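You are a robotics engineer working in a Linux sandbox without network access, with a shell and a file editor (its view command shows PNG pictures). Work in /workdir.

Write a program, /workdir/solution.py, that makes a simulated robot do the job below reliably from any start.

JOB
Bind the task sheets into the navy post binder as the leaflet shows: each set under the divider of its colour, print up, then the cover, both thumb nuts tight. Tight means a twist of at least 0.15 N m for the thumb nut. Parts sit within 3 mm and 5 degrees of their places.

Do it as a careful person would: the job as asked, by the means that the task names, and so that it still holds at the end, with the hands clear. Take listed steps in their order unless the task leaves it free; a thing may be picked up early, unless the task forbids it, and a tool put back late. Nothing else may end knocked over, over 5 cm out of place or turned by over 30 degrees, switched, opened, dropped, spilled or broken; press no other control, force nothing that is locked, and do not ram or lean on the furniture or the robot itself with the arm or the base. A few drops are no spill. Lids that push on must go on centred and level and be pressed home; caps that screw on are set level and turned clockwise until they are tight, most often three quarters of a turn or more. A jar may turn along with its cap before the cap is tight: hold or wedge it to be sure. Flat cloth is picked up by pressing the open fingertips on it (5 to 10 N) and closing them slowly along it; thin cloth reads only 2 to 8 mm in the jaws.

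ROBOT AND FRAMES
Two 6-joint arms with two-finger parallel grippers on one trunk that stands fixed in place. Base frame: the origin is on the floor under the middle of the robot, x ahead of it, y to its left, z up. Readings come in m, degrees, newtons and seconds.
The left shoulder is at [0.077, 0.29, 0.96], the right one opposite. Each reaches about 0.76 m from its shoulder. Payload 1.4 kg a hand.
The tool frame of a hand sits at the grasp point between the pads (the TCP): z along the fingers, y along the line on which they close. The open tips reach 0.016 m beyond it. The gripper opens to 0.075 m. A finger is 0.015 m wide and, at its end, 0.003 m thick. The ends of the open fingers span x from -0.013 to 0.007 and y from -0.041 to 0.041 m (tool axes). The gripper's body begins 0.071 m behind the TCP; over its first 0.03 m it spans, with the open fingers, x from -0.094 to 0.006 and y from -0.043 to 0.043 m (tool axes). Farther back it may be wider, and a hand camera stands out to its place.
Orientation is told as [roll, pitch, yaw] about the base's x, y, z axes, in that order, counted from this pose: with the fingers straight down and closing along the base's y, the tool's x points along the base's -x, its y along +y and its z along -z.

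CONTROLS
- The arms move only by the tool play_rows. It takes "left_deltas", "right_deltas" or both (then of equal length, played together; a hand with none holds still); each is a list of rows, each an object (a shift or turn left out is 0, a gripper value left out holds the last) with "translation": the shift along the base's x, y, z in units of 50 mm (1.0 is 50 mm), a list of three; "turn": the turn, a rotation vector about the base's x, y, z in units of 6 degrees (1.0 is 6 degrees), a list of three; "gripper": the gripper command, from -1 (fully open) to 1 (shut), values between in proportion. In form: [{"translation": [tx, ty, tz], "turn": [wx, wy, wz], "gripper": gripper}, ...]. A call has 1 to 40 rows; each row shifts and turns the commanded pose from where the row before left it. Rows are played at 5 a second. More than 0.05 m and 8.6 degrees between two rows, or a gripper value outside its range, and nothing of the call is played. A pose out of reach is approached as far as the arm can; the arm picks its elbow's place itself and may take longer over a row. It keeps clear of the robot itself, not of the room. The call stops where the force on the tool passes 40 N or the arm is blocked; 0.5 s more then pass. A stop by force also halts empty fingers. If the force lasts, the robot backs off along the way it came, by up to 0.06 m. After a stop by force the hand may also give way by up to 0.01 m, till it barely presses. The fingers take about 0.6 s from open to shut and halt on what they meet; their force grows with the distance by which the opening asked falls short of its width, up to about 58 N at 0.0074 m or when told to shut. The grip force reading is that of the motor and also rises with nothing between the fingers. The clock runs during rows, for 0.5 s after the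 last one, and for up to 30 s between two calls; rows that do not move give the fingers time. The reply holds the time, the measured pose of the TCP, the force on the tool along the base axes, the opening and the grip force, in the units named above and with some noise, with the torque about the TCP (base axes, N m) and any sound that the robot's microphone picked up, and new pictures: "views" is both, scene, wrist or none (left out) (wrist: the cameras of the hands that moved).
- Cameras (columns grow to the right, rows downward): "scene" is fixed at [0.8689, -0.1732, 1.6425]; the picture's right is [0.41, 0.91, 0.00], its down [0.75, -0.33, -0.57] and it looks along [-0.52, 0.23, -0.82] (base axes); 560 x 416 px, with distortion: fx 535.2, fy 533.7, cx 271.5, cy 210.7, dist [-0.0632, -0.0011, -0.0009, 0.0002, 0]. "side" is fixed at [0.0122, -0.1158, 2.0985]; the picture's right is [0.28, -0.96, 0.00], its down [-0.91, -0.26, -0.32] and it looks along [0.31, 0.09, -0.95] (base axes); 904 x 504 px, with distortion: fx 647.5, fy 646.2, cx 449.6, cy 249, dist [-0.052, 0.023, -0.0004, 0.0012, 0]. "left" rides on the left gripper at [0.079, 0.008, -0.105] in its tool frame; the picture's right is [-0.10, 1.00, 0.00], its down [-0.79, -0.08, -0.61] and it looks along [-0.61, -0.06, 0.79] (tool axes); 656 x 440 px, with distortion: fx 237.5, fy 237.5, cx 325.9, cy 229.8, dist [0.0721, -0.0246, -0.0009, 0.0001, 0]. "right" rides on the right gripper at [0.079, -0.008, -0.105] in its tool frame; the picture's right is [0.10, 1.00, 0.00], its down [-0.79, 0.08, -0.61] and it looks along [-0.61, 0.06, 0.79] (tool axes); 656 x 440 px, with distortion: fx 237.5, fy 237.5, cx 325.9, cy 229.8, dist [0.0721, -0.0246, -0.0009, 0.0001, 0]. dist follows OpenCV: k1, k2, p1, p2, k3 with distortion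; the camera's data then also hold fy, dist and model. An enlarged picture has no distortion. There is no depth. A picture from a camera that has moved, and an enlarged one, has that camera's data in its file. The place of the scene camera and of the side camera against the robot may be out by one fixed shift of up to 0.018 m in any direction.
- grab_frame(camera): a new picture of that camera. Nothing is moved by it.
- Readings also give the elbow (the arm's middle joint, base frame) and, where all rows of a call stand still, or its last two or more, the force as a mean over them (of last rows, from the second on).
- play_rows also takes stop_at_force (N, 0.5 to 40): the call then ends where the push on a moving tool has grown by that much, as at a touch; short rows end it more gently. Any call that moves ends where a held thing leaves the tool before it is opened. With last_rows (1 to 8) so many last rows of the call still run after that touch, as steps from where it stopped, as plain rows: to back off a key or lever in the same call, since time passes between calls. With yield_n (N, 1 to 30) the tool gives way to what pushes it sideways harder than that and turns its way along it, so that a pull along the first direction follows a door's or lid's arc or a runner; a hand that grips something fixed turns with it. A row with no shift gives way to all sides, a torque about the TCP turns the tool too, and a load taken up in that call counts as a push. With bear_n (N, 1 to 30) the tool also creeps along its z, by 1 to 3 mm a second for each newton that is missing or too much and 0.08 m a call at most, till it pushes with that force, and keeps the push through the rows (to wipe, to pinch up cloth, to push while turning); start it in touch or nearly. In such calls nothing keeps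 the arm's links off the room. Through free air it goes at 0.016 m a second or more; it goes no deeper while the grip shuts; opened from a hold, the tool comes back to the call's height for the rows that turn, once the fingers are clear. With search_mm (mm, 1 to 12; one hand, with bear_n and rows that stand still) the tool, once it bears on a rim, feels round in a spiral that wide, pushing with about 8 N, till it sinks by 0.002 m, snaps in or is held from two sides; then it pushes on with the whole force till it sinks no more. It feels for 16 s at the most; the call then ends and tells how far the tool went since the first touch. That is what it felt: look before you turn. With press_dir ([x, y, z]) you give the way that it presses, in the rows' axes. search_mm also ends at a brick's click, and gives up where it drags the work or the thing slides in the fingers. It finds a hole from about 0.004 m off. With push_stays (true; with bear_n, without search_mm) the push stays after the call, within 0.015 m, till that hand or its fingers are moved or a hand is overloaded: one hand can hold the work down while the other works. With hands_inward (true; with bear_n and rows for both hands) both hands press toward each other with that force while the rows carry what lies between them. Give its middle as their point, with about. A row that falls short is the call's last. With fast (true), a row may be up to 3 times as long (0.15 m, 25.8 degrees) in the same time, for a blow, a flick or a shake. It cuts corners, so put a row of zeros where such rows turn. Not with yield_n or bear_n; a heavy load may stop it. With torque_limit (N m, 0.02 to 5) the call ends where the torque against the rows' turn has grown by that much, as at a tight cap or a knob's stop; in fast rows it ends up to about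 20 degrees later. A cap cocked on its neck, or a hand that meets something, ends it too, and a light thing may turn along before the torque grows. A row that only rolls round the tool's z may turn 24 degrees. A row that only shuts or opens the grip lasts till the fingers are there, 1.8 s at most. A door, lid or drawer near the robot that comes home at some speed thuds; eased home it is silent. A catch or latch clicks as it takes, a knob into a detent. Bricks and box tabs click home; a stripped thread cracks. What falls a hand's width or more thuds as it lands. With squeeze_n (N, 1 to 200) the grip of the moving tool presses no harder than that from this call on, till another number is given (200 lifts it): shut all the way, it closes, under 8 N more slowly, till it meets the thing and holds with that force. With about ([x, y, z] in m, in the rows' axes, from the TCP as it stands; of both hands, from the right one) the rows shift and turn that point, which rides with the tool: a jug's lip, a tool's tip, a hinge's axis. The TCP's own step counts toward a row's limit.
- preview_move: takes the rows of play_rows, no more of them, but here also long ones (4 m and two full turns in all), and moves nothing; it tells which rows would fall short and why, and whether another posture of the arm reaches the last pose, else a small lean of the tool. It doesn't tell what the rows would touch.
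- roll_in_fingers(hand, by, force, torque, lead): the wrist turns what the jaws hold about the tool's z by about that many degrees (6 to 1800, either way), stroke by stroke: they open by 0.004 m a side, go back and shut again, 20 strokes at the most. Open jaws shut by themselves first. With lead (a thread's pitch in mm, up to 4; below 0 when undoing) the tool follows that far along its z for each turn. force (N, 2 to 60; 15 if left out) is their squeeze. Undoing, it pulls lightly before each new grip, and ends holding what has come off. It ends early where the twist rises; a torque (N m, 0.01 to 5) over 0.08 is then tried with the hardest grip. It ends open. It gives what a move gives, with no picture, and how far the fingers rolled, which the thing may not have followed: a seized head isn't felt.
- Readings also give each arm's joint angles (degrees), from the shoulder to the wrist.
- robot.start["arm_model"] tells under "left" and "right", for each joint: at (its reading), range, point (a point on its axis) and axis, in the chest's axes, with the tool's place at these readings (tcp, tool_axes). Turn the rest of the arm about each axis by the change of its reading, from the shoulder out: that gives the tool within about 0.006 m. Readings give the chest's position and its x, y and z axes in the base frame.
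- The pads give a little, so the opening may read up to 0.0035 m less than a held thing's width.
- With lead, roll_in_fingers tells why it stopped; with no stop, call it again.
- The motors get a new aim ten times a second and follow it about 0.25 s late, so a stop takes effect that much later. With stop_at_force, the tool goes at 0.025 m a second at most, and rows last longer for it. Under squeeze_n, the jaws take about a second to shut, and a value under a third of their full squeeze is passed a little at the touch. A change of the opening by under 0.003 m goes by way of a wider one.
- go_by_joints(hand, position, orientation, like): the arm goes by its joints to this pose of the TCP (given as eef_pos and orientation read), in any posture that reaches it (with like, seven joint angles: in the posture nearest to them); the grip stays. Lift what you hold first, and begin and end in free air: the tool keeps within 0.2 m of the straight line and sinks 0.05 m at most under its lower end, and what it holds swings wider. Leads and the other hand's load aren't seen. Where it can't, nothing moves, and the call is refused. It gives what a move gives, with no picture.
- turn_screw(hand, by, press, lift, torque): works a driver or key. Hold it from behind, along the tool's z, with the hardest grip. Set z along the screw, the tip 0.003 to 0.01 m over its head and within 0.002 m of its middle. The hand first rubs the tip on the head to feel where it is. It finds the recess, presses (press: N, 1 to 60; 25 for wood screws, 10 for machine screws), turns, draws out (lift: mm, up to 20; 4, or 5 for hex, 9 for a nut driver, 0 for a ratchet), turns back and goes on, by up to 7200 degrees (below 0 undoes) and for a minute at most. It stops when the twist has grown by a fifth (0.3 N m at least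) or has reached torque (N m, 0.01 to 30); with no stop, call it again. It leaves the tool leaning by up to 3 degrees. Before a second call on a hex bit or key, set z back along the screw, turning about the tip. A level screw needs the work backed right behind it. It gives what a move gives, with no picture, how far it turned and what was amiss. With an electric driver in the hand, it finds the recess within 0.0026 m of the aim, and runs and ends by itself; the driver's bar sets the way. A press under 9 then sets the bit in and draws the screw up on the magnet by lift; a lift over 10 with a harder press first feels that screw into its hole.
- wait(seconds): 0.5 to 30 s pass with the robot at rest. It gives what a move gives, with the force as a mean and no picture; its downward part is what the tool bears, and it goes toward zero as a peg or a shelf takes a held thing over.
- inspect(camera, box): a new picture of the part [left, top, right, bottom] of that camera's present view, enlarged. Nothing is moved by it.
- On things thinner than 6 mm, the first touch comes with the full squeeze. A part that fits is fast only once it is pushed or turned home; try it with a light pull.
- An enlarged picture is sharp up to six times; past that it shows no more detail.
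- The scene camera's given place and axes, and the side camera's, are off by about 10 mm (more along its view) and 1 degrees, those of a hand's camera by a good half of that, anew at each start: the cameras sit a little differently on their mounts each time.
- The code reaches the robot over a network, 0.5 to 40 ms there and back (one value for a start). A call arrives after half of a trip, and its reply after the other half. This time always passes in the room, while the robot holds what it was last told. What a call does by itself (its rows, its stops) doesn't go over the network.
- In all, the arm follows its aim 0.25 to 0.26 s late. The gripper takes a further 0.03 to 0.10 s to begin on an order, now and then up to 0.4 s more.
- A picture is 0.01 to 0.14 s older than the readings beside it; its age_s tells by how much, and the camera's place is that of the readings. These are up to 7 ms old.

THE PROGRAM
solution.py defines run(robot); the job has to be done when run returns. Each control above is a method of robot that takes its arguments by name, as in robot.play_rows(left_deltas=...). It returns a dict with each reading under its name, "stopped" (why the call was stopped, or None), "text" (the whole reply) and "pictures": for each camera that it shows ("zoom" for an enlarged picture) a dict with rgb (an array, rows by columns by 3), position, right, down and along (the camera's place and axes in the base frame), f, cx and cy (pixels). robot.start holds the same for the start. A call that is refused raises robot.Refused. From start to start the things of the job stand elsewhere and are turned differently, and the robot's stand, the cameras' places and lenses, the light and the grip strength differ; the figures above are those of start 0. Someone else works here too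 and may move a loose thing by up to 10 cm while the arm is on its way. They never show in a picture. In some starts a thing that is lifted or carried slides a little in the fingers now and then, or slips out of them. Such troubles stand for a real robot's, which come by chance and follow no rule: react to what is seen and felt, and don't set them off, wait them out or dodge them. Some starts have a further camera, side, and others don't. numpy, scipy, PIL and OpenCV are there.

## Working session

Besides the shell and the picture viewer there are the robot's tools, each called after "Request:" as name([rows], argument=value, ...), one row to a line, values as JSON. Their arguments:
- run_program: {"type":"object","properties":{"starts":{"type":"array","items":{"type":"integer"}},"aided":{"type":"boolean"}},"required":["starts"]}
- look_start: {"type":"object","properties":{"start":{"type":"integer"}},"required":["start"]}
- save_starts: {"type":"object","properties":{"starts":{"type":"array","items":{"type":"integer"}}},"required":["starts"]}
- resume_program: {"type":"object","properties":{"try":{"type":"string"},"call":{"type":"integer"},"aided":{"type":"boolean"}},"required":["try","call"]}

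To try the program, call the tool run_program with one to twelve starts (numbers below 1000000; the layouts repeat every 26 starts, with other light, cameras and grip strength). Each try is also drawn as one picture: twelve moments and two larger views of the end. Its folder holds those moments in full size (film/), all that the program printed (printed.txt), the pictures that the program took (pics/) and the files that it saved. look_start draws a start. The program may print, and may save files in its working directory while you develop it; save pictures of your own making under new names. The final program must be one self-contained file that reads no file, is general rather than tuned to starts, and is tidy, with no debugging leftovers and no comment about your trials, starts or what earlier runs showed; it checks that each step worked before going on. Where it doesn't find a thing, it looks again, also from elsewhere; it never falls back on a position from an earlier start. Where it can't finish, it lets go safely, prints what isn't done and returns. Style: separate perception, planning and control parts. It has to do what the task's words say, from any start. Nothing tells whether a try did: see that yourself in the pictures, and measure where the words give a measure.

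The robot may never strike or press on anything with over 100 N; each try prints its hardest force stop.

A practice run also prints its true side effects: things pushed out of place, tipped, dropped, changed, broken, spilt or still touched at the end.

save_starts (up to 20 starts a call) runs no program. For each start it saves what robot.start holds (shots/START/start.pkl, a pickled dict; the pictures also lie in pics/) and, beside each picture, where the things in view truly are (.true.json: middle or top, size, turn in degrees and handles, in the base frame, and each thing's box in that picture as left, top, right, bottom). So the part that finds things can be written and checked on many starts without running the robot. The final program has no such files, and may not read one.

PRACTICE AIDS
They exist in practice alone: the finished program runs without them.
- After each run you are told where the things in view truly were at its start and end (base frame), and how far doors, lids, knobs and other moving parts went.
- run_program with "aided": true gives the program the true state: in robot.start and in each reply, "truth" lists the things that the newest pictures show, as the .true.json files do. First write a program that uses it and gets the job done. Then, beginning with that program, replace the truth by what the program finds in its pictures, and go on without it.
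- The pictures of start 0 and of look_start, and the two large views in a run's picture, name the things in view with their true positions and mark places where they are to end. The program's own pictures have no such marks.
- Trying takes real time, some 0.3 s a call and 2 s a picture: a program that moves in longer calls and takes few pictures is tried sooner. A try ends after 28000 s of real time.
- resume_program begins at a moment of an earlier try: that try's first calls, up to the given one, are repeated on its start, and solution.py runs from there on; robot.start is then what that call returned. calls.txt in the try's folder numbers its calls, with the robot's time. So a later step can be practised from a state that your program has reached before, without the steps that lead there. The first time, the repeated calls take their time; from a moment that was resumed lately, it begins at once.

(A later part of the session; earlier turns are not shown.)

Request:
run_program(starts=[2,0,5,13], aided=true)

```text
start 2: the program ran to its end; ended at 406 s after 262 calls; force stops 0; side effects: none; picture: runs/012_start2/film.png
truly, at the start (base frame, m): navy post binder middle [0.424, 0.223, 0.767], turned 160.0 degrees; yellow task sheet set middle [0.413, -0.12, 0.83], turned -75.0 degrees; yellow divider middle [0.414, -0.212, 0.837], turned 90.0 degrees; pink task sheet set middle [0.413, -0.182, 0.83], turned -75.0 degrees; pink divider middle [0.413, -0.026, 0.837], turned 90.0 degrees; blue task sheet set middle [0.413, -0.058, 0.83], turned -75.0 degrees; blue divider middle [0.413, -0.15, 0.837], turned 90.0 degrees; navy binder cover middle [0.413, -0.089, 0.841], turned -76.0 degrees; thumb nut middle [0.497, 0.005, 0.763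], turned -168.0 degrees; thumb nut middle [0.345, -0.268, 0.757], turned 48.0 degrees; desk sorter middle [0.413, -0.097, 0.776], turned -90.0 degrees; binder leaflet middle [0.672, 0.172, 0.883], turned -90.0 degrees; highlighter cap middle [0.559, -0.361, 0.759], turned 178.0 degrees; glue stick cap middle [0.59, -0.14, 0.831], turned -90.0 degrees; highlighter middle [0.562, -0.313, 0.759], turned 177.0 degrees; glue stick middle [0.59, -0.14, 0.793], turned -90.0 degrees
truly, at the end (base frame, m): navy post binder middle [0.422, 0.416, 0.767], turned -90.0 degrees; yellow task sheet set middle [0.421, 0.42, 0.756], turned -90.0 degrees; yellow divider middle [0.421, 0.413, 0.759], turned -90.0 degrees; pink task sheet set middle [0.421, 0.421, 0.763], turned -90.0 degrees; pink divider middle [0.421, 0.414, 0.766], turned -89.0 degrees; blue task sheet set middle [0.421, 0.421, 0.769], turned -89.0 degrees; blue divider middle [0.421, 0.413, 0.772], turned -90.0 degrees; navy binder cover middle [0.421, 0.415, 0.775], turned -90.0 degrees; thumb nut middle [0.497, 0.005, 0.763], turned -168.0 degrees; thumb nut middle [0.345, -0.268, 0.757], turned 48.0 degrees; highlighter cap middle [0.559, -0.361, 0.759], turned 178.0 degrees; highlighter middle [0.562, -0.313, 0.759], turned 177.0 degrees; binder leaflet middle [0.672, 0.172, 0.883], turned -90.0 degrees; marker pen cap middle [0.604, -0.351, 0.759], turned 2.0 degrees; desk sorter middle [0.413, -0.097, 0.776], turned -90.0 degrees; marker pen middle [0.602, -0.303, 0.759], turned 3.0 degrees
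truly, parts that move: stapler arm turns from 0 (shut) to 9 (open) degrees: -0 at the start, -0 to -0 on the way, -0 at the end
  m9 left sorter: False 0.74 78 d [-0.6  0.2  1.  -0.2  0.  -0.1]
binder [-1.5  2.6  0.2  0.1 -0.  -0.6] sorter [-3.3 -3.3 -0.2 -0.1  0.  -0.4]
post 0.004 23 23
seen None True
snap turned call 39
== yellow task sheet set 17 39
in hand [-1.2 -0.6  0.2 -0.3 -0.4 -0.1]
3.5/17.9 1.0/13.7 0.5/12.9 1.2/13.0 0.2/9.7 1.4/3.7 0.9/3.2 0.4/3.5 0.2/0.4 1.1/-3.6 0.5/-5.3 0.8/-7.5 [ 0.7  -0.58 -8.85  0.81 -0.58 -9.07]
lies [ 0.7 -0.7  0.8 -0.6  0.3  0. ]
== yellow divider 25 71
in hand [-3.  -0.5  1.3 -0.4 -0.6 -0.1]
1.0/13.7 1.3/8.8 0.7/7.3 0.8/5.1 0.6/5.3 0.6/3.0 0.3/-0.1 0.8/-1.8 1.3/-4.7 0.7/-8.6 [ 0.34 -0.8  -8.96  0.47 -0.8  -9.1 ]
lies [ 0.7 -0.8  0.8 -0.7  0.5  0. ]
== pink task sheet set 33 101
in hand [-3.9 -0.4  0.2 -0.3 -0.4  0. ]
1.0/15.0 1.1/11.4 1.5/10.2 1.2/9.3 1.3/3.8 1.0/4.3 0.4/1.6 0.4/-2.9 0.9/-6.4 [ 0.5  -0.03 -7.33  0.72 -0.03 -7.6 ]
lies [ 0.3 -0.7  0.7 -0.3  0.1  0.1]
== pink divider 41 131
in hand [-0.6 -1.  -2.  -0.1 -0.  -0.1]
6.9/13.3 0.7/6.7 0.6/7.9 0.8/5.4 1.1/2.5 0.8/0.0 1.3/-4.1 1.4/-4.6 1.0/-8.8 [ 0.48 -0.11 -8.82  0.47 -0.12 -9.2 ]
lies [ 0.1 -0.7  0.7 -0.3  0.2  0.2]
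== blue task sheet set 49 161
in hand [-0.7 -1.4 -0.8 -0.2 -0.5  0.1]
1.7/13.8 0.5/11.8 1.1/5.9 0.6/5.9 1.1/0.8 1.7/-1.5 1.0/-0.9 2.0/3.0 0.7/1.1 0.8/0.9 1.0/-2.4 0.3/-2.8 1.4/-6.5 [ 0.34 -0.95 -6.62  0.29 -0.95 -6.8 ]
lies [-0.2 -0.8  0.5 -0.3  0.3  0.1]
== blue divider 57 194
in hand [-4.4 -0.5  3.3 -0.1  6.9 -0. ]
2.4/14.8 1.0/11.2 2.3/5.6 0.3/6.0 0.7/3.4 0.8/1.8 1.0/-0.5 0.8/-3.3 1.0/-4.5 0.9/-5.8 [ 0.07 -0.61 -5.84  0.08 -0.61 -5.97]
lies [ 0.1 -0.7  0.6 -0.6 -0.1  0. ]
== navy binder cover 65 225
in hand [-1.1 -1.6 -0.5 -0.1  0.4  0. ]
1.1/17.4 0.7/10.8 0.5/10.1 1.3/5.9 1.6/2.7 0.3/2.7 1.2/-0.1 0.1/1.1 1.5/-0.2 0.1/0.8 0.6/-0.4 0.8/-1.8 0.6/-2.3 1.1/-7.3 [ 0.53 -0.9  -7.9   0.47 -0.9  -7.92]
lies [ 0.7 -0.7  1.  -0.4  0.8 -0. ]
snap filed call 262

start 0: the program ran to its end; ended at 453 s after 293 calls; force stops 0; side effects: none; picture: runs/012_start0/film.png
truly, at the start (base frame, m): navy post binder middle [0.425, 0.195, 0.767], turned 83.0 degrees; yellow task sheet set middle [0.42, -0.123, 0.83], turned -86.0 degrees; yellow divider middle [0.42, -0.215, 0.837], turned 90.0 degrees; pink task sheet set middle [0.42, -0.185, 0.83], turned -85.0 degrees; pink divider middle [0.42, -0.029, 0.837], turned 90.0 degrees; blue task sheet set middle [0.42, -0.061, 0.83], turned -89.0 degrees; blue divider middle [0.42, -0.153, 0.837], turned 90.0 degrees; navy binder cover middle [0.42, -0.092, 0.841], turned -85.0 degrees; thumb nut middle [0.507, 0.045, 0.758], turned 148.0 degrees; thumb nut middle [0.454, -0.306, 0.757], turned -38.0 degrees; desk sorter middle [0.42, -0.1, 0.776], turned -90.0 degrees; highlighter cap middle [0.559, -0.361, 0.759], turned 178.0 degrees; binder leaflet middle [0.68, 0.155, 0.883], turned -90.0 degrees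; highlighter middle [0.562, -0.313, 0.759], turned 177.0 degrees; glue stick cap middle [0.59, -0.14, 0.831], turned -90.0 degrees; marker pen cap middle [0.604, -0.351, 0.759], turned 2.0 degrees
truly, at the end (base frame, m): navy post binder middle [0.423, 0.418, 0.767], turned -89.0 degrees; yellow task sheet set middle [0.423, 0.423, 0.756], turned -89.0 degrees; yellow divider middle [0.423, 0.416, 0.759], turned -89.0 degrees; pink task sheet set middle [0.423, 0.423, 0.763], turned -89.0 degrees; pink divider middle [0.423, 0.416, 0.766], turned -89.0 degrees; blue task sheet set middle [0.422, 0.423, 0.769], turned -90.0 degrees; blue divider middle [0.423, 0.416, 0.772], turned -90.0 degrees; navy binder cover middle [0.422, 0.418, 0.776], turned -90.0 degrees; thumb nut middle [0.507, 0.045, 0.758], turned 148.0 degrees; thumb nut middle [0.454, -0.306, 0.757], turned -38.0 degrees; highlighter cap middle [0.559, -0.361, 0.759], turned 178.0 degrees; highlighter middle [0.562, -0.313, 0.759], turned 177.0 degrees; marker pen cap middle [0.604, -0.351, 0.759], turned 2.0 degrees; desk sorter middle [0.42, -0.1, 0.776], turned -90.0 degrees; binder leaflet middle [0.68, 0.155, 0.883], turned -90.0 degrees; marker pen middle [0.602, -0.303, 0.759], turned 3.0 degrees
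  m9 left sorter: False 0.88 99 d [-0.2  0.1  0.8 -0.2  0.  -0. ]
binder [-0.7 13.2  0.1 -0.   0.1  0.1] sorter [-13.1   0.2  -0.1  -0.    0.    0. ]
post 0.004 29 30
seen None True
post 0.004 1 1
seen None True
snap turned call 53
== yellow task sheet set 20 53
in hand [-3.6 -0.3  2.7 -0.   0.1  0.1]
2.7/14.0 0.7/12.6 0.7/8.0 1.6/6.0 0.3/5.6 0.2/3.6 0.7/-0.3 1.0/-0.9 1.8/0.6 0.7/-0.2 0.6/-1.4 0.8/-4.9 1.7/-6.9 [-0.61 -0.91 -5.66 -0.56 -0.91 -5.99]
lies [ 0.2 -0.8  1.2 -0.8  0.4  0. ]
== yellow divider 28 86
in hand [ 0.8  0.1  2.7 -0.1  0.1  0.1]
1.3/17.1 1.0/9.1 1.4/9.6 0.3/9.1 0.2/6.5 0.5/3.2 0.4/-0.6 0.9/-2.9 0.7/-3.6 1.3/-5.2 0.7/-8.7 [-0.17  0.23 -9.3  -0.06  0.23 -9.09]
lies [ 0.4 -0.9  1.3 -0.9  0.4  0. ]
== pink task sheet set 36 120
in hand [-3.1  0.5  3.6  0.  -0.1  0. ]
2.6/15.2 1.0/14.2 1.1/6.6 0.7/5.9 1.6/0.8 1.2/1.6 0.3/1.7 0.9/1.1 0.7/0.9 0.7/-0.4 0.4/-3.1 0.8/-6.2 [-0.19 -0.82 -5.42 -0.2  -0.82 -5.48]
lies [ 0.6 -0.8  1.  -0.3  0.2  0. ]
== pink divider 44 152
in hand [-1.3  0.3  1.2  0.   0.1 -0.2]
2.3/14.7 1.1/7.6 0.3/7.4 0.8/7.7 0.6/4.9 1.0/1.1 0.2/0.4 0.5/-2.4 0.6/-4.8 0.2/-8.7 [ 0.07  0.03 -8.43  0.03  0.03 -8.67]
lies [ 0.6 -0.8  0.9 -0.3  0.2  0. ]
== blue task sheet set 52 183
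in hand [-3.2  0.9  2.8  0.1 -0.  -0.2]
1.4/14.5 0.7/9.7 0.3/9.2 1.1/5.7 0.5/3.3 1.0/-0.9 0.9/-1.2 0.3/-1.3 1.3/-1.9 2.0/-1.6 1.0/-1.6 0.2/-2.4 0.6/-2.8 1.3/-6.6 [ 0.55 -0.94 -6.54  0.66 -0.94 -6.83]
lies [ 0.5 -1.2  9.3 -0.2  3.7 -0.2]
== blue divider 60 217
in hand [-4.4  0.4  0.5 -0.1 -0.1 -0. ]
2.9/15.8 1.3/10.3 0.5/12.2 1.1/9.7 1.0/5.8 0.6/1.7 1.0/-1.1 0.9/-0.6 1.0/-1.3 1.2/-2.0 0.5/-1.1 0.2/-1.2 0.8/-2.2 0.6/-2.5 0.6/-3.2 0.5/-3.1 1.1/-3.6 1.1/-3.4 1.0/-3.7 0.4/-11.5 [ -0.48  -0.6  -10.36  -0.3   -0.6  -11.09]
lies [-0.1 -0.8  0.9 -0.7 -0.2 -0.4]
== navy binder cover 68 258
in hand [-0.2 -0.2  1.3 -0.   0.   0.3]
3.6/16.8 1.4/8.8 0.5/10.1 1.0/8.1 1.4/4.8 0.5/3.1 0.8/0.7 0.7/0.1 0.3/0.2 0.5/0.5 0.5/0.5 1.6/-1.7 1.3/-7.5 [ 0.53 -0.87 -9.08  0.78 -0.87 -9.42]
lies [ 0.7 -0.8  2.1 -0.5  1.1 -0.2]
snap filed call 293

start 5: the program ran to its end; ended at 386 s after 256 calls; force stops 0; side effects: none; picture: runs/012_start5/film.png
truly, at the start (base frame, m): navy post binder middle [0.476, 0.157, 0.767], turned -112.0 degrees; yellow task sheet set middle [0.458, -0.253, 0.83], turned -85.0 degrees; yellow divider middle [0.448, -0.344, 0.837], turned 83.0 degrees; pink task sheet set middle [0.451, -0.315, 0.83], turned -85.0 degrees; pink divider middle [0.47, -0.159, 0.837], turned 83.0 degrees; blue task sheet set middle [0.466, -0.191, 0.83], turned -85.0 degrees; blue divider middle [0.455, -0.283, 0.837], turned 83.0 degrees; navy binder cover middle [0.462, -0.222, 0.841], turned -85.0 degrees; thumb nut middle [0.453, -0.043, 0.757], turned -73.0 degrees; thumb nut middle [0.544, -0.115, 0.763], turned 179.0 degrees; desk sorter middle [0.461, -0.23, 0.776], turned -97.0 degrees; binder leaflet middle [0.73, 0.055, 0.883], turned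 -90.0 degrees; highlighter cap middle [0.609, -0.461, 0.759], turned 178.0 degrees
truly, at the end (base frame, m): navy post binder middle [0.461, 0.37, 0.767], turned -106.0 degrees; yellow task sheet set middle [0.461, 0.375, 0.756], turned -106.0 degrees; yellow divider middle [0.459, 0.368, 0.759], turned -106.0 degrees; pink task sheet set middle [0.437, -0.313, 0.83], turned -140.0 degrees; pink divider middle [0.459, 0.368, 0.761], turned -106.0 degrees; blue task sheet set middle [0.461, 0.374, 0.765], turned -106.0 degrees; blue divider middle [0.459, 0.368, 0.768], turned -106.0 degrees; navy binder cover middle [0.46, 0.37, 0.77], turned -106.0 degrees; thumb nut middle [0.453, -0.043, 0.757], turned -73.0 degrees; thumb nut middle [0.544, -0.115, 0.763], turned 179.0 degrees; desk sorter middle [0.461, -0.23, 0.776], turned -97.0 degrees; highlighter cap middle [0.609, -0.461, 0.759], turned 178.0 degrees; highlighter middle [0.612, -0.413, 0.759], turned 177.0 degrees; glue stick cap middle [0.64, -0.24, 0.831], turned -90.0 degrees
  m9 left sorter: False 0.55 29 d [ 0.1  0.2 -0.7  0.1  0.   0. ]
binder [-6.2 -3.6  0.1  0.1 -0.   0.5] sorter [ 2.   5.7 -0.  -0.1  0.1  0.6]
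post 0.0043 16 16
seen None True
snap turned call 39
== yellow task sheet set 17 39
in hand [-1.1 -1.4 -2.3 -0.7 -0.6 -0.3]
1.6/15.2 0.9/8.5 0.5/8.5 0.3/4.7 1.6/2.5 0.6/3.9 0.2/0.5 1.0/-1.4 0.8/-1.3 0.6/-2.6 0.8/-1.4 0.1/-4.3 0.3/-7.9 [ 0.58 -0.78 -9.38  0.43 -0.78 -9.47]
lies [ 0.3 -0.8  0.9 -0.5  0.7  0. ]
== yellow divider 25 72
in hand [-1.2 -2.1 -1.8 -0.9  1.8 -0. ]
1.8/15.8 1.3/8.8 1.5/11.7 0.7/8.5 0.9/2.9 0.6/0.8 1.0/0.2 1.0/0.2 0.8/1.2 1.4/1.3 1.4/2.0 0.5/1.5 0.3/1.1 1.6/0.2 3.3/-5.4 2.3/-10.9 [  0.7   -0.74 -12.33   0.58  -0.74 -12.63]
lies [ 0.5 -1.1  1.1 -0.3  0.6 -0.1]
== pink task sheet set 33 108
  STOP 115 play_rows stopped in row 11 (right hand): the held thing left the tool; the commanded pose is now the measured one
TROUBLE stopped in row 11 (right hand): the held thing left the tool; the commanded pose is now the measured one 174.1 [ 416.3 -303.6  950.7    8.2  150.    -1.9]
== pink divider 35 117
in hand [-0.9 -1.6 -3.1 -0.4 -0.7 -0.4]
2.0/15.5 0.6/8.0 0.2/8.5 0.9/5.7 0.3/5.4 0.8/0.6 1.0/-2.6 0.8/-5.3 0.5/-7.1 [-0.56 -0.18 -7.83 -0.44 -0.18 -8.05]
lies [ 0.6 -1.5  0.4 -0.4  0.7  0. ]
== blue task sheet set 43 149
in hand [-2.2 -1.4 -1.5 -0.4 -0.2 -0.5]
1.3/16.4 0.3/12.6 0.7/11.8 1.0/8.1 1.1/4.8 0.9/3.3 0.4/-0.2 1.1/-0.2 0.5/-0.0 0.7/-2.8 1.0/-3.4 1.1/-7.1 [ 0.73 -1.18 -7.75  0.58 -1.18 -8.05]
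lies [ 0.6 -0.7 -0.7 -0.3  0.4  0.1]
== blue divider 51 183
in hand [ 5.5 -0.7  4.2 -0.6  0.1 -0.3]
1.8/17.3 0.7/15.1 1.1/14.0 1.9/12.3 0.1/10.3 1.6/3.8 1.5/1.1 1.3/0.5 1.4/2.6 0.6/2.3 0.6/-0.5 0.6/-1.4 1.0/-0.5 0.5/-3.2 0.5/-3.2 1.3/-7.9 [ 0.68 -0.84 -9.    0.41 -0.84 -8.98]
lies [ 0.7 -1.  -0.5 -0.4  0.3  0.2]
== navy binder cover 59 220
in hand [-3.8 -1.  -0.7 -0.3  3.1 -0.3]
3.3/15.4 1.1/8.7 0.5/7.1 0.8/6.1 1.3/1.1 2.3/0.6 0.7/1.5 1.1/0.3 0.8/0.6 0.2/0.5 0.6/0.0 0.5/-0.3 0.7/-4.3 0.5/-6.4 [-0.57 -0.82 -6.84 -0.62 -0.82 -7.09]
lies [ 5.  -0.3 -1.7 -0.4  0.3  0. ]
snap filed call 256

start 13: the program crashed; ended at 191 s after 122 calls; force stops 0; side effects: binder hr divider is still touched; picture: runs/012_start13/film.png
truly, at the start (base frame, m): navy post binder middle [0.435, 0.371, 0.767], turned 163.0 degrees; yellow task sheet set middle [0.442, -0.008, 0.83], turned -93.0 degrees; yellow divider middle [0.445, -0.1, 0.837], turned 91.0 degrees; pink task sheet set middle [0.444, -0.07, 0.83], turned -93.0 degrees; pink divider middle [0.44, 0.086, 0.837], turned 91.0 degrees; blue task sheet set middle [0.441, 0.054, 0.83], turned -93.0 degrees; blue divider middle [0.443, -0.038, 0.837], turned 91.0 degrees; navy binder cover middle [0.442, 0.023, 0.841], turned -92.0 degrees; thumb nut middle [0.417, 0.145, 0.763], turned 177.0 degrees; thumb nut middle [0.347, 0.192, 0.757], turned -15.0 degrees; desk sorter middle [0.442, 0.015, 0.776], turned -89.0 degrees; highlighter cap middle [0.56, -0.261, 0.759], turned 178.0 degrees; binder leaflet middle [0.68, 0.255, 0.883], turned -90.0 degrees; highlighter middle [0.562, -0.213, 0.759], turned 177.0 degrees; marker pen cap middle [0.604, -0.251, 0.759], turned 2.0 degrees; glue stick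 cap middle [0.59, -0.04, 0.831], turned -90.0 degrees
truly, at the end (base frame, m): navy post binder middle [0.408, 0.378, 0.767], turned -107.0 degrees; yellow task sheet set middle [0.442, -0.009, 0.83], turned -122.0 degrees; yellow divider middle [0.407, 0.375, 0.755], turned -107.0 degrees; pink task sheet set middle [0.409, 0.383, 0.758], turned -107.0 degrees; pink divider middle [0.439, 0.088, 0.883], turned 91.0 degrees; blue task sheet set middle [0.441, 0.054, 0.83], turned -120.0 degrees; blue divider middle [0.443, -0.038, 0.837], turned 91.0 degrees; navy binder cover middle [0.442, 0.023, 0.841], turned -120.0 degrees; thumb nut middle [0.417, 0.145, 0.763], turned 177.0 degrees; thumb nut middle [0.347, 0.192, 0.757], turned -15.0 degrees; desk sorter middle [0.442, 0.015, 0.776], turned -89.0 degrees; glue stick cap middle [0.59, -0.04, 0.831], turned -90.0 degrees; glue stick middle [0.59, -0.04, 0.793], turned -90.0 degrees; binder leaflet middle [0.68, 0.255, 0.883], turned -90.0 degrees; highlighter middle [0.562, -0.213, 0.759], turned 177.0 degrees; marker pen middle [0.602, -0.203, 0.759], turned 3.0 degrees
  m9 left sorter: False 0.88 59 d [ 0.7  0.6 -1.3  0.2 -0.   0.1]
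binder [-13.6   4.1   0.    0.1  -0.1  -1. ] sorter [ 3.  -8.1 -0.1 -0.  -0.  -1. ]
post 0.0042 15 15
seen None True
snap turned call 37
== yellow task sheet set 17 37
TROUBLE a pose is out of the right arm's reach 73.1 [405.4 -16.2 963.5  -0.  150.4   0.5]
== yellow divider 19 46
in hand [ 1.3 -2.1  4.5 -0.6  0.1  0.2]
4.0/10.2 1.5/8.5 0.7/7.4 1.0/5.4 0.4/3.8 1.2/2.3 1.2/2.3 0.9/-0.3 1.1/-0.3 0.4/-0.6 0.6/-0.5 0.4/-1.1 0.7/-2.0 0.5/-6.8 [ 0.47 -1.24 -6.99  0.34 -1.24 -7.27]
lies [ 0.5 -0.6 -0.7  0.   0.3 -0.2]
== pink task sheet set 27 80
in hand [-1.6 -1.5  4.2 -0.3 -0.4  0.1]
1.4/15.9 0.5/13.6 0.4/12.4 0.6/11.0 0.5/8.7 1.2/4.5 0.9/-0.4 1.5/-0.5 0.3/1.8 0.3/-0.1 0.2/-2.9 0.7/-6.2 [ 0.35 -1.37 -7.33  0.24 -1.37 -7.44]
lies [ 0.2 -0.9  0.  -0.3  0.4  0.1]
== pink divider 35 112
TROUBLE a pose is out of the right arm's reach 189.6 [405.6  78.9 966.   -0.7 150.4  -0.7]
Traceback (most recent call last):
  File "solution.py", line 1395, in run
    job.take_sheet(sh)
    ~~~~~~~~~~~~~~^^^^
  File "solution.py", line 1258, in take_sheet
    stopped = hand.slide(shift(0, 0, 0.07) @ hand.pose) or hand.slide(shift(0, 0, 0.12) @ hand.pose, speed=0.12)
                                                           ~~~~~~~~~~^^^^^^^^^^^^^^^^^^^^^^^^^^^^^^^^^^^^^^^^^^^
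  File "solution.py", line 1170, in slide
    raise Trouble(f"a pose is out of the {self.name} arm's reach")
<run_path>.Trouble: a pose is out of the right arm's reach

During handling of the above exception, another exception occurred:

Traceback (most recent call last):
  File "solution.py", line 1399, in run
    job.right.slide(shift(0, 0, 0.05) @ job.right.pose)
    ~~~~~~~~~~~~~~~^^^^^^^^^^^^^^^^^^^^^^^^^^^^^^^^^^^^
  File "solution.py", line 1170, in slide
    raise Trouble(f"a pose is out of the {self.name} arm's reach")
<run_path>.Trouble: a pose is out of the right arm's reach
```

```bash
cd /workdir; ls; wc -l dev/src/*.py dev/*.py; cat dev/src/00_head.py dev/src/10_kin.py
```

```text
dev
out
pics
runs
shots
solution.py
start0
   183 dev/src/00_head.py
   133 dev/src/10_kin.py
   186 dev/src/20_est.py
   308 dev/src/30_vision.py
    68 dev/src/45_eyes.py
   123 dev/src/50_plan.py
    94 dev/src/55_task.py
    90 dev/src/60_ctl.py
   135 dev/src/70_job.py
     5 dev/build.py
    55 dev/ctl0.py
    76 dev/dbg.py
    18 dev/e1.py
    17 dev/e2.py
    63 dev/hook.py
    59 dev/kin0.py
    23 dev/lib0.py
     8 dev/m.py
    15 dev/mos.py
    15 dev/o1.py
    33 dev/sfm.py
    52 dev/sfm2.py
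    15 dev/sheet.py
  1318 dev/sol.py
    13 dev/summ.py
     4 dev/t.py
    19 dev/t2.py
  3128 total
"""Binds the task sheets into the navy post binder.

The left hand turns the binder by one of its posts so that it faces the right arm, then holds
its camera over the posts. The right hand takes each sheet from the sorter, brings its holes
over the posts under that camera and lowers it. The left hand screws on the thumb nuts.

Parts: the work, geometry, kinematics, estimation, perception, planning, control, the job.
Lengths are in metres, angles in radians, poses are 4 x 4 matrices.
"""
import itertools
from dataclasses import dataclass

import cv2
import numpy as np
from scipy.ndimage import gaussian_filter1d
from scipy.spatial.transform import Rotation

MM = 1e-3
DEG = np.pi / 180
HANDS = ("left", "right")
OTHER = {"left": "right", "right": "left"}


class Trouble(Exception):
    """A step did not work."""


# =============================================================================================
# The work
#
# A sheet's frame lies midway between its holes, in its middle plane: x to the fore edge, y to
# the top of the page, z out of the print. The binder's frame has the same axes and lies on the
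# desk between the posts. The sorter's frame lies on the desk under its middle, x along the slots.
# =============================================================================================

DESK_Z = 0.75
PLATE = (np.array([-0.018, -0.110, 0.0]), np.array([0.152, 0.110, 0.0033]))
POSTS = np.array([[0.0, -0.04, 0.0], [0.0, 0.04, 0.0]])
POST_RADIUS, POST_TOP = 0.0025, 0.0344
THREAD_FOOT, TIP_RADIUS = 0.0254, 0.0015     # the bright end of a post, and its flat top
HOLE_RADIUS = 0.00325
NUT_RADIUS, NUT_HEIGHT = 0.0125, 0.014
NUT_BOX = (-np.array([NUT_RADIUS, NUT_RADIUS, NUT_HEIGHT / 2]), np.array([NUT_RADIUS, NUT_RADIUS, NUT_HEIGHT / 2]))
SORTER_BASE = (np.array([-0.105, -0.135, 0.0]), np.array([0.105, 0.135, 0.006]))
SORTER_WALLS = (np.array([-0.062, -0.122, 0.0]), np.array([0.062, 0.078, 0.052]))
BEAM = (np.array([-0.2, -0.43, 0.0]), np.array([0.16, 0.43, 0.89]))   # carries the arms
REAR_TOP = 1.02     # the leaflet


@dataclass(frozen=True)
class Sheet:
    name: str
    colour: str
    slot: float             # across the sorter
    thickness: float
    spine: float = -0.012   # x of the two long edges
    fore: float = 0.136
    half_length: float = 0.105
    tab: tuple = ()         # y from, y to

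    @property
    def body(self):
        half = self.thickness / 2
        return (np.array([self.spine, -self.half_length, -half]),
                np.array([self.fore, self.half_length, half]))

    @property
    def boxes(self):
        if not self.tab:
            return [self.body]
        half = self.thickness / 2
        return [self.body, (np.array([self.fore, self.tab[0], -half]),
                            np.array([self.fore + 0.014, self.tab[1], half]))]

    @property
    def in_sorter(self):
        """Its pose in the sorter: spine down, print to the left."""
        axes = np.array([[0.0, 1.0, 0.0], [0.0, 0.0, 1.0], [1.0, 0.0, 0.0]])
        return frame(axes, [0.0, self.slot, SORTER_BASE[1][2] - self.spine])


# In the order of the leaflet, from the bottom up.
SHEETS = (
    Sheet("yellow task sheet set", "pale yellow", -0.0230, 0.0045),
    Sheet("yellow divider", "yellow", -0.1150, 0.002, tab=(-0.10, -0.04)),
    Sheet("pink task sheet set", "pale pink", -0.0850, 0.0045),
    Sheet("pink divider", "pink", 0.0710, 0.002, tab=(-0.03, 0.03)),
    Sheet("blue task sheet set", "pale blue", 0.0390, 0.0045),
    Sheet("blue divider", "blue", -0.0530, 0.002, tab=(0.04, 0.10)),
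    Sheet("navy binder cover", "navy", 0.0080, 0.003, spine=-0.018, fore=0.152, half_length=0.110),
)


def stack_top(count):
    """Height over the desk of the binder with so many sheets in it."""
    return PLATE[1][2] + sum(sheet.thickness for sheet in SHEETS[:count])


def bound_pose(index):
    """Pose of a bound sheet in the binder's frame."""
    return shift(0, 0, stack_top(index) + SHEETS[index].thickness / 2)


# =============================================================================================
# Geometry
# =============================================================================================

def frame(axes=None, origin=(0.0, 0.0, 0.0)):
    pose = np.eye(4)
    if axes is not None:
        pose[:3, :3] = axes
    pose[:3, 3] = origin
    return pose


def shift(x, y, z):
    return frame(None, (x, y, z))


def turn(x, y, z):
    """The turn given by a rotation vector."""
    return frame(cv2.Rodrigues(np.array([x, y, z], float))[0])


def on_desk(x, y, yaw):
    return shift(x, y, DESK_Z) @ turn(0, 0, yaw)


def inverse(pose):
    return frame(pose[:3, :3].T, -pose[:3, :3].T @ pose[:3, 3])


def to_pose(step):
    """A shift and a rotation vector, six numbers, as a pose."""
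    return shift(*step[:3]) @ turn(*step[3:])


def to_step(pose):
    return np.r_[pose[:3, 3], Rotation.from_matrix(pose[:3, :3]).as_rotvec()]


def move(pose, points):
    return np.asarray(points) @ pose[:3, :3].T + pose[:3, 3]


def yaw_of(pose):
    return np.arctan2(pose[1, 0], pose[0, 0])


def wrap(angle):
    return (angle + np.pi) % (2 * np.pi) - np.pi


def unit(vectors):
    return vectors / np.maximum(np.linalg.norm(vectors, axis=-1, keepdims=True), 1e-12)


def corners(box):
    return np.array(list(itertools.product(*zip(*box))))


def box_distance(points, pose, box):
    """Distance of points from a box, below zero inside it."""
    local = move(inverse(pose), points)
    beyond = np.maximum(box[0] - local, local - box[1])
    return np.linalg.norm(np.maximum(beyond, 0), axis=-1) + np.minimum(beyond.max(-1), 0)


def between(start, end, share):
    """A pose on the straight way from one to another."""
    twist = Rotation.from_matrix(end[:3, :3] @ start[:3, :3].T).as_rotvec()
    return frame(turn(*share * twist)[:3, :3] @ start[:3, :3], start[:3, 3] + share * (end[:3, 3] - start[:3, 3]))


def grid(*axes):
    return np.stack(np.meshgrid(*axes, indexing="ij"), -1).reshape(-1, len(axes))


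def spread(shift_sigma, turn_sigma):
    """Six standard deviations of a pose, each triple given whole or as one number."""
    return np.r_[np.broadcast_to(shift_sigma, 3), np.broadcast_to(turn_sigma, 3)]


# =============================================================================================
# Kinematics
# =============================================================================================

FINGERS_DOWN = frame(np.diag([-1.0, 1.0, -1.0]))
MOVING_JOINTS = [0, 1, 3, 4, 5, 6]
FULL_OPENING = 0.075
TIP_Z = 0.016           # the fingertips, along the tool's z
ROLL_AXIS_X = -0.044    # the last joint's axis, along the tool's x
WRIST_Z = -0.185        # where the last two axes meet, along the tool's z
LINK_MASSES = np.array([1.4, 1.0, 0.45, 0.4, 0.7])
JOINT_GIVE = np.array([0.0, 0.055, 0.055, 0.6, 0.9, 0.0]) * DEG   # per N m


def read_pose(reply, hand):
    axes = Rotation.from_euler("xyz", reply[f"{hand}_orientation"], degrees=True).as_matrix()
    return frame(axes, reply[f"{hand}_eef_pos"]) @ FINGERS_DOWN


def read_joints(reply, hand):
    return np.array(reply[f"{hand}_joint angles"])[MOVING_JOINTS] * DEG


class Arm:
    """The chain of one arm, as robot.start describes it."""

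    def __init__(self, start, hand):
        model = start["arm_model"][hand]
        chest = frame(Rotation.from_matrix(np.array(start["chest axes"]).T).as_matrix(), start["chest position"])
        self.zero = np.array(model["at"])[MOVING_JOINTS] * DEG
        self.limits = np.array(model["range"])[MOVING_JOINTS] * DEG
        self.points = move(chest, np.array(model["point"])[MOVING_JOINTS])
        self.axes = unit(np.array(model["axis"])[MOVING_JOINTS]) @ chest[:3, :3].T
        self.tool = chest @ frame(Rotation.from_matrix(np.array(model["tool_axes"]).T).as_matrix(), model["tcp"])
        self.cross = np.array([np.cross(np.eye(3), axis) for axis in self.axes])

    def chain(self, joints):
        """Tool poses, joint points and joint axes for one set of joint angles or many."""
        angle = (np.asarray(joints) - self.zero)[..., None, None]
        steps = np.zeros(angle.shape[:-2] + (4, 4))
        turns = np.eye(3) + np.sin(angle) * self.cross + (1 - np.cos(angle)) * (self.cross @ self.cross)
        steps[..., :3, :3] = turns
        steps[..., :3, 3] = self.points - (turns @ self.points[..., None])[..., 0]
        steps[..., 3, 3] = 1
        for i in range(1, 6):
            steps[..., i, :, :] = steps[..., i - 1, :, :] @ steps[..., i, :, :]
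        points = (steps[..., :3, :3] @ self.points[..., None])[..., 0] + steps[..., :3, 3]
        axes = (steps[..., :3, :3] @ self.axes[..., None])[..., 0]
        return steps[..., 5, :, :] @ self.tool, points, axes

    def forward(self, joints):
        return self.chain(joints)[0]

    def sag(self, joints):
        """How far the arm's weight bends the joints beyond what the motors read."""
        tool, points, axes = self.chain(joints)
        centres = np.array([(points[1] + points[2]) / 2, (points[2] + points[3]) / 2, points[4], points[5],
                            move(tool, [ROLL_AXIS_X, 0, -0.11])])
        lever = centres[None] - points[:, None]
        torque = 9.81 * LINK_MASSES * (lever[..., 0] * axes[:, 1:2] - lever[..., 1] * axes[:, 0:1])
        return JOINT_GIVE * np.triu(torque, -1).sum(1)

    def slack(self, joints, margin):
        """The least distance of a joint from its limits, less a margin."""
        return (np.minimum(joints - self.limits[:, 0], self.limits[:, 1] - joints) - margin).min(-1)

    def solve(self, pose, near=None):
        """Joint angles for a tool pose, elbow up, or None if it is too far. Limits are not checked."""
        joints = self._first_guess(pose) if near is None else np.array(near, float)
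        for _ in range(25):
            tool, points, axes = self.chain(joints)
            twist = cv2.Rodrigues(pose[:3, :3] @ tool[:3, :3].T)[0].ravel()
            error = np.r_[pose[:3, 3] - tool[:3, 3], 0.2 * twist]
            if np.linalg.norm(error) < 2e-5:
                return joints
            jacobian = np.vstack([np.cross(axes, tool[:3, 3] - points).T, 0.2 * axes.T])
            step = np.linalg.solve(jacobian.T @ jacobian + 1e-5 * np.eye(6), jacobian.T @ error)
            joints = joints + step * min(1.0, 0.4 / np.abs(step).max())
        return None

    def _first_guess(self, pose):
        """Face the wrist point, then set the three wrist joints one after the other."""
        def angle(a, b, axis):
            return np.arctan2(np.cross(a, b) @ axis, a @ b - (a @ axis) * (b @ axis))

        wrist = [ROLL_AXIS_X, 0, WRIST_Z]
        joints = np.r_[self.zero[0], np.array([50, 90, 0, 90, 0]) * DEG]
        joints[0] += angle(move(self.tool, wrist) - self.points[0], move(pose, wrist) - self.points[0], self.axes[0])
        for joint, column in ((3, 2), (4, 2), (5, 0)):
            tool, _, axes = self.chain(joints)
            joints[joint] += angle(tool[:3, column], pose[:3, column], axes[joint])
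        return joints


def hand_balls(opening):
    """Balls (x, y, z, radius) that cover the gripper, in the tool's frame; the camera is apart."""
    balls = [(ROLL_AXIS_X, 0, z, 0.031) for z in (-0.115, -0.14, -0.165, -0.19)]
    balls += [(x, y, -0.086, 0.015) for x in (-0.082, -0.057, -0.032, -0.007) for y in (-0.031, 0, 0.031)]
    for side in (-1, 1):
        for z, thickness, width in ((0.013, 0.004, 0.010), (0.005, 0.006, 0.016), (-0.005, 0.010, 0.022),
                                    (-0.017, 0.015, 0.028), (-0.032, 0.021, 0.038), (-0.048, 0.028, 0.055),
                                    (-0.062, 0.032, 0.085)):
            radius = thickness / 2
            for x in np.linspace(0.005 - radius, min(0.005 - radius, 0.005 - width + radius), 3):
                balls.append((x, side * (opening / 2 + radius), z, radius))
    return np.array(balls)


CAMERA_BALLS = np.array([(0.086, 0, -0.114, 0.022), (0.05, 0, -0.125, 0.012), (0.015, 0, -0.135, 0.012)])


def sheet_balls(box, pose):
    points = grid(np.linspace(box[0][0], box[1][0], 8), np.linspace(box[0][1], box[1][1], 10), [0.0])
    return np.c_[move(pose, points), np.full(len(points), 3 * MM)]


def arm_balls(arm, joints, opening, load=None, camera=True):
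    """Centres and radii of balls that cover an arm, and a load given in its tool's frame."""
    tool, points, axes = arm.chain(joints)
    local = np.vstack([hand_balls(opening)] + [CAMERA_BALLS] * camera + ([] if load is None else [load]))
    centres = local[:, :3] @ np.swapaxes(tool[..., :3, :3], -1, -2) + tool[..., None, :3, 3]
    shoulder, elbow, wrist, motor = (points[..., i, :] for i in (1, 2, 3, 4))
    along = unit(wrist - elbow)
    bend = elbow + 0.06 * np.cross(along, axes[..., 2, :])
    links = [(shoulder + (elbow - shoulder) * s, 0.04) for s in (0.25, 0.45, 0.65, 0.85)]
    links += [(elbow, 0.05), (bend, 0.045), (wrist, 0.042), ((wrist + motor) / 2, 0.035)]
    links += [(bend + (wrist - bend) * s, 0.034) for s in (0.2, 0.36, 0.52, 0.68, 0.84)]
    joint = tool[..., :3, :3] @ np.array([ROLL_AXIS_X, 0, WRIST_Z]) + tool[..., :3, 3]
    links += [(joint + unit(motor - joint) * 0.055, 0.042)]
    return (np.concatenate([np.stack([c for c, _ in links], -2), centres], -2),
            np.r_[[r for _, r in links], local[:, 3]])
```

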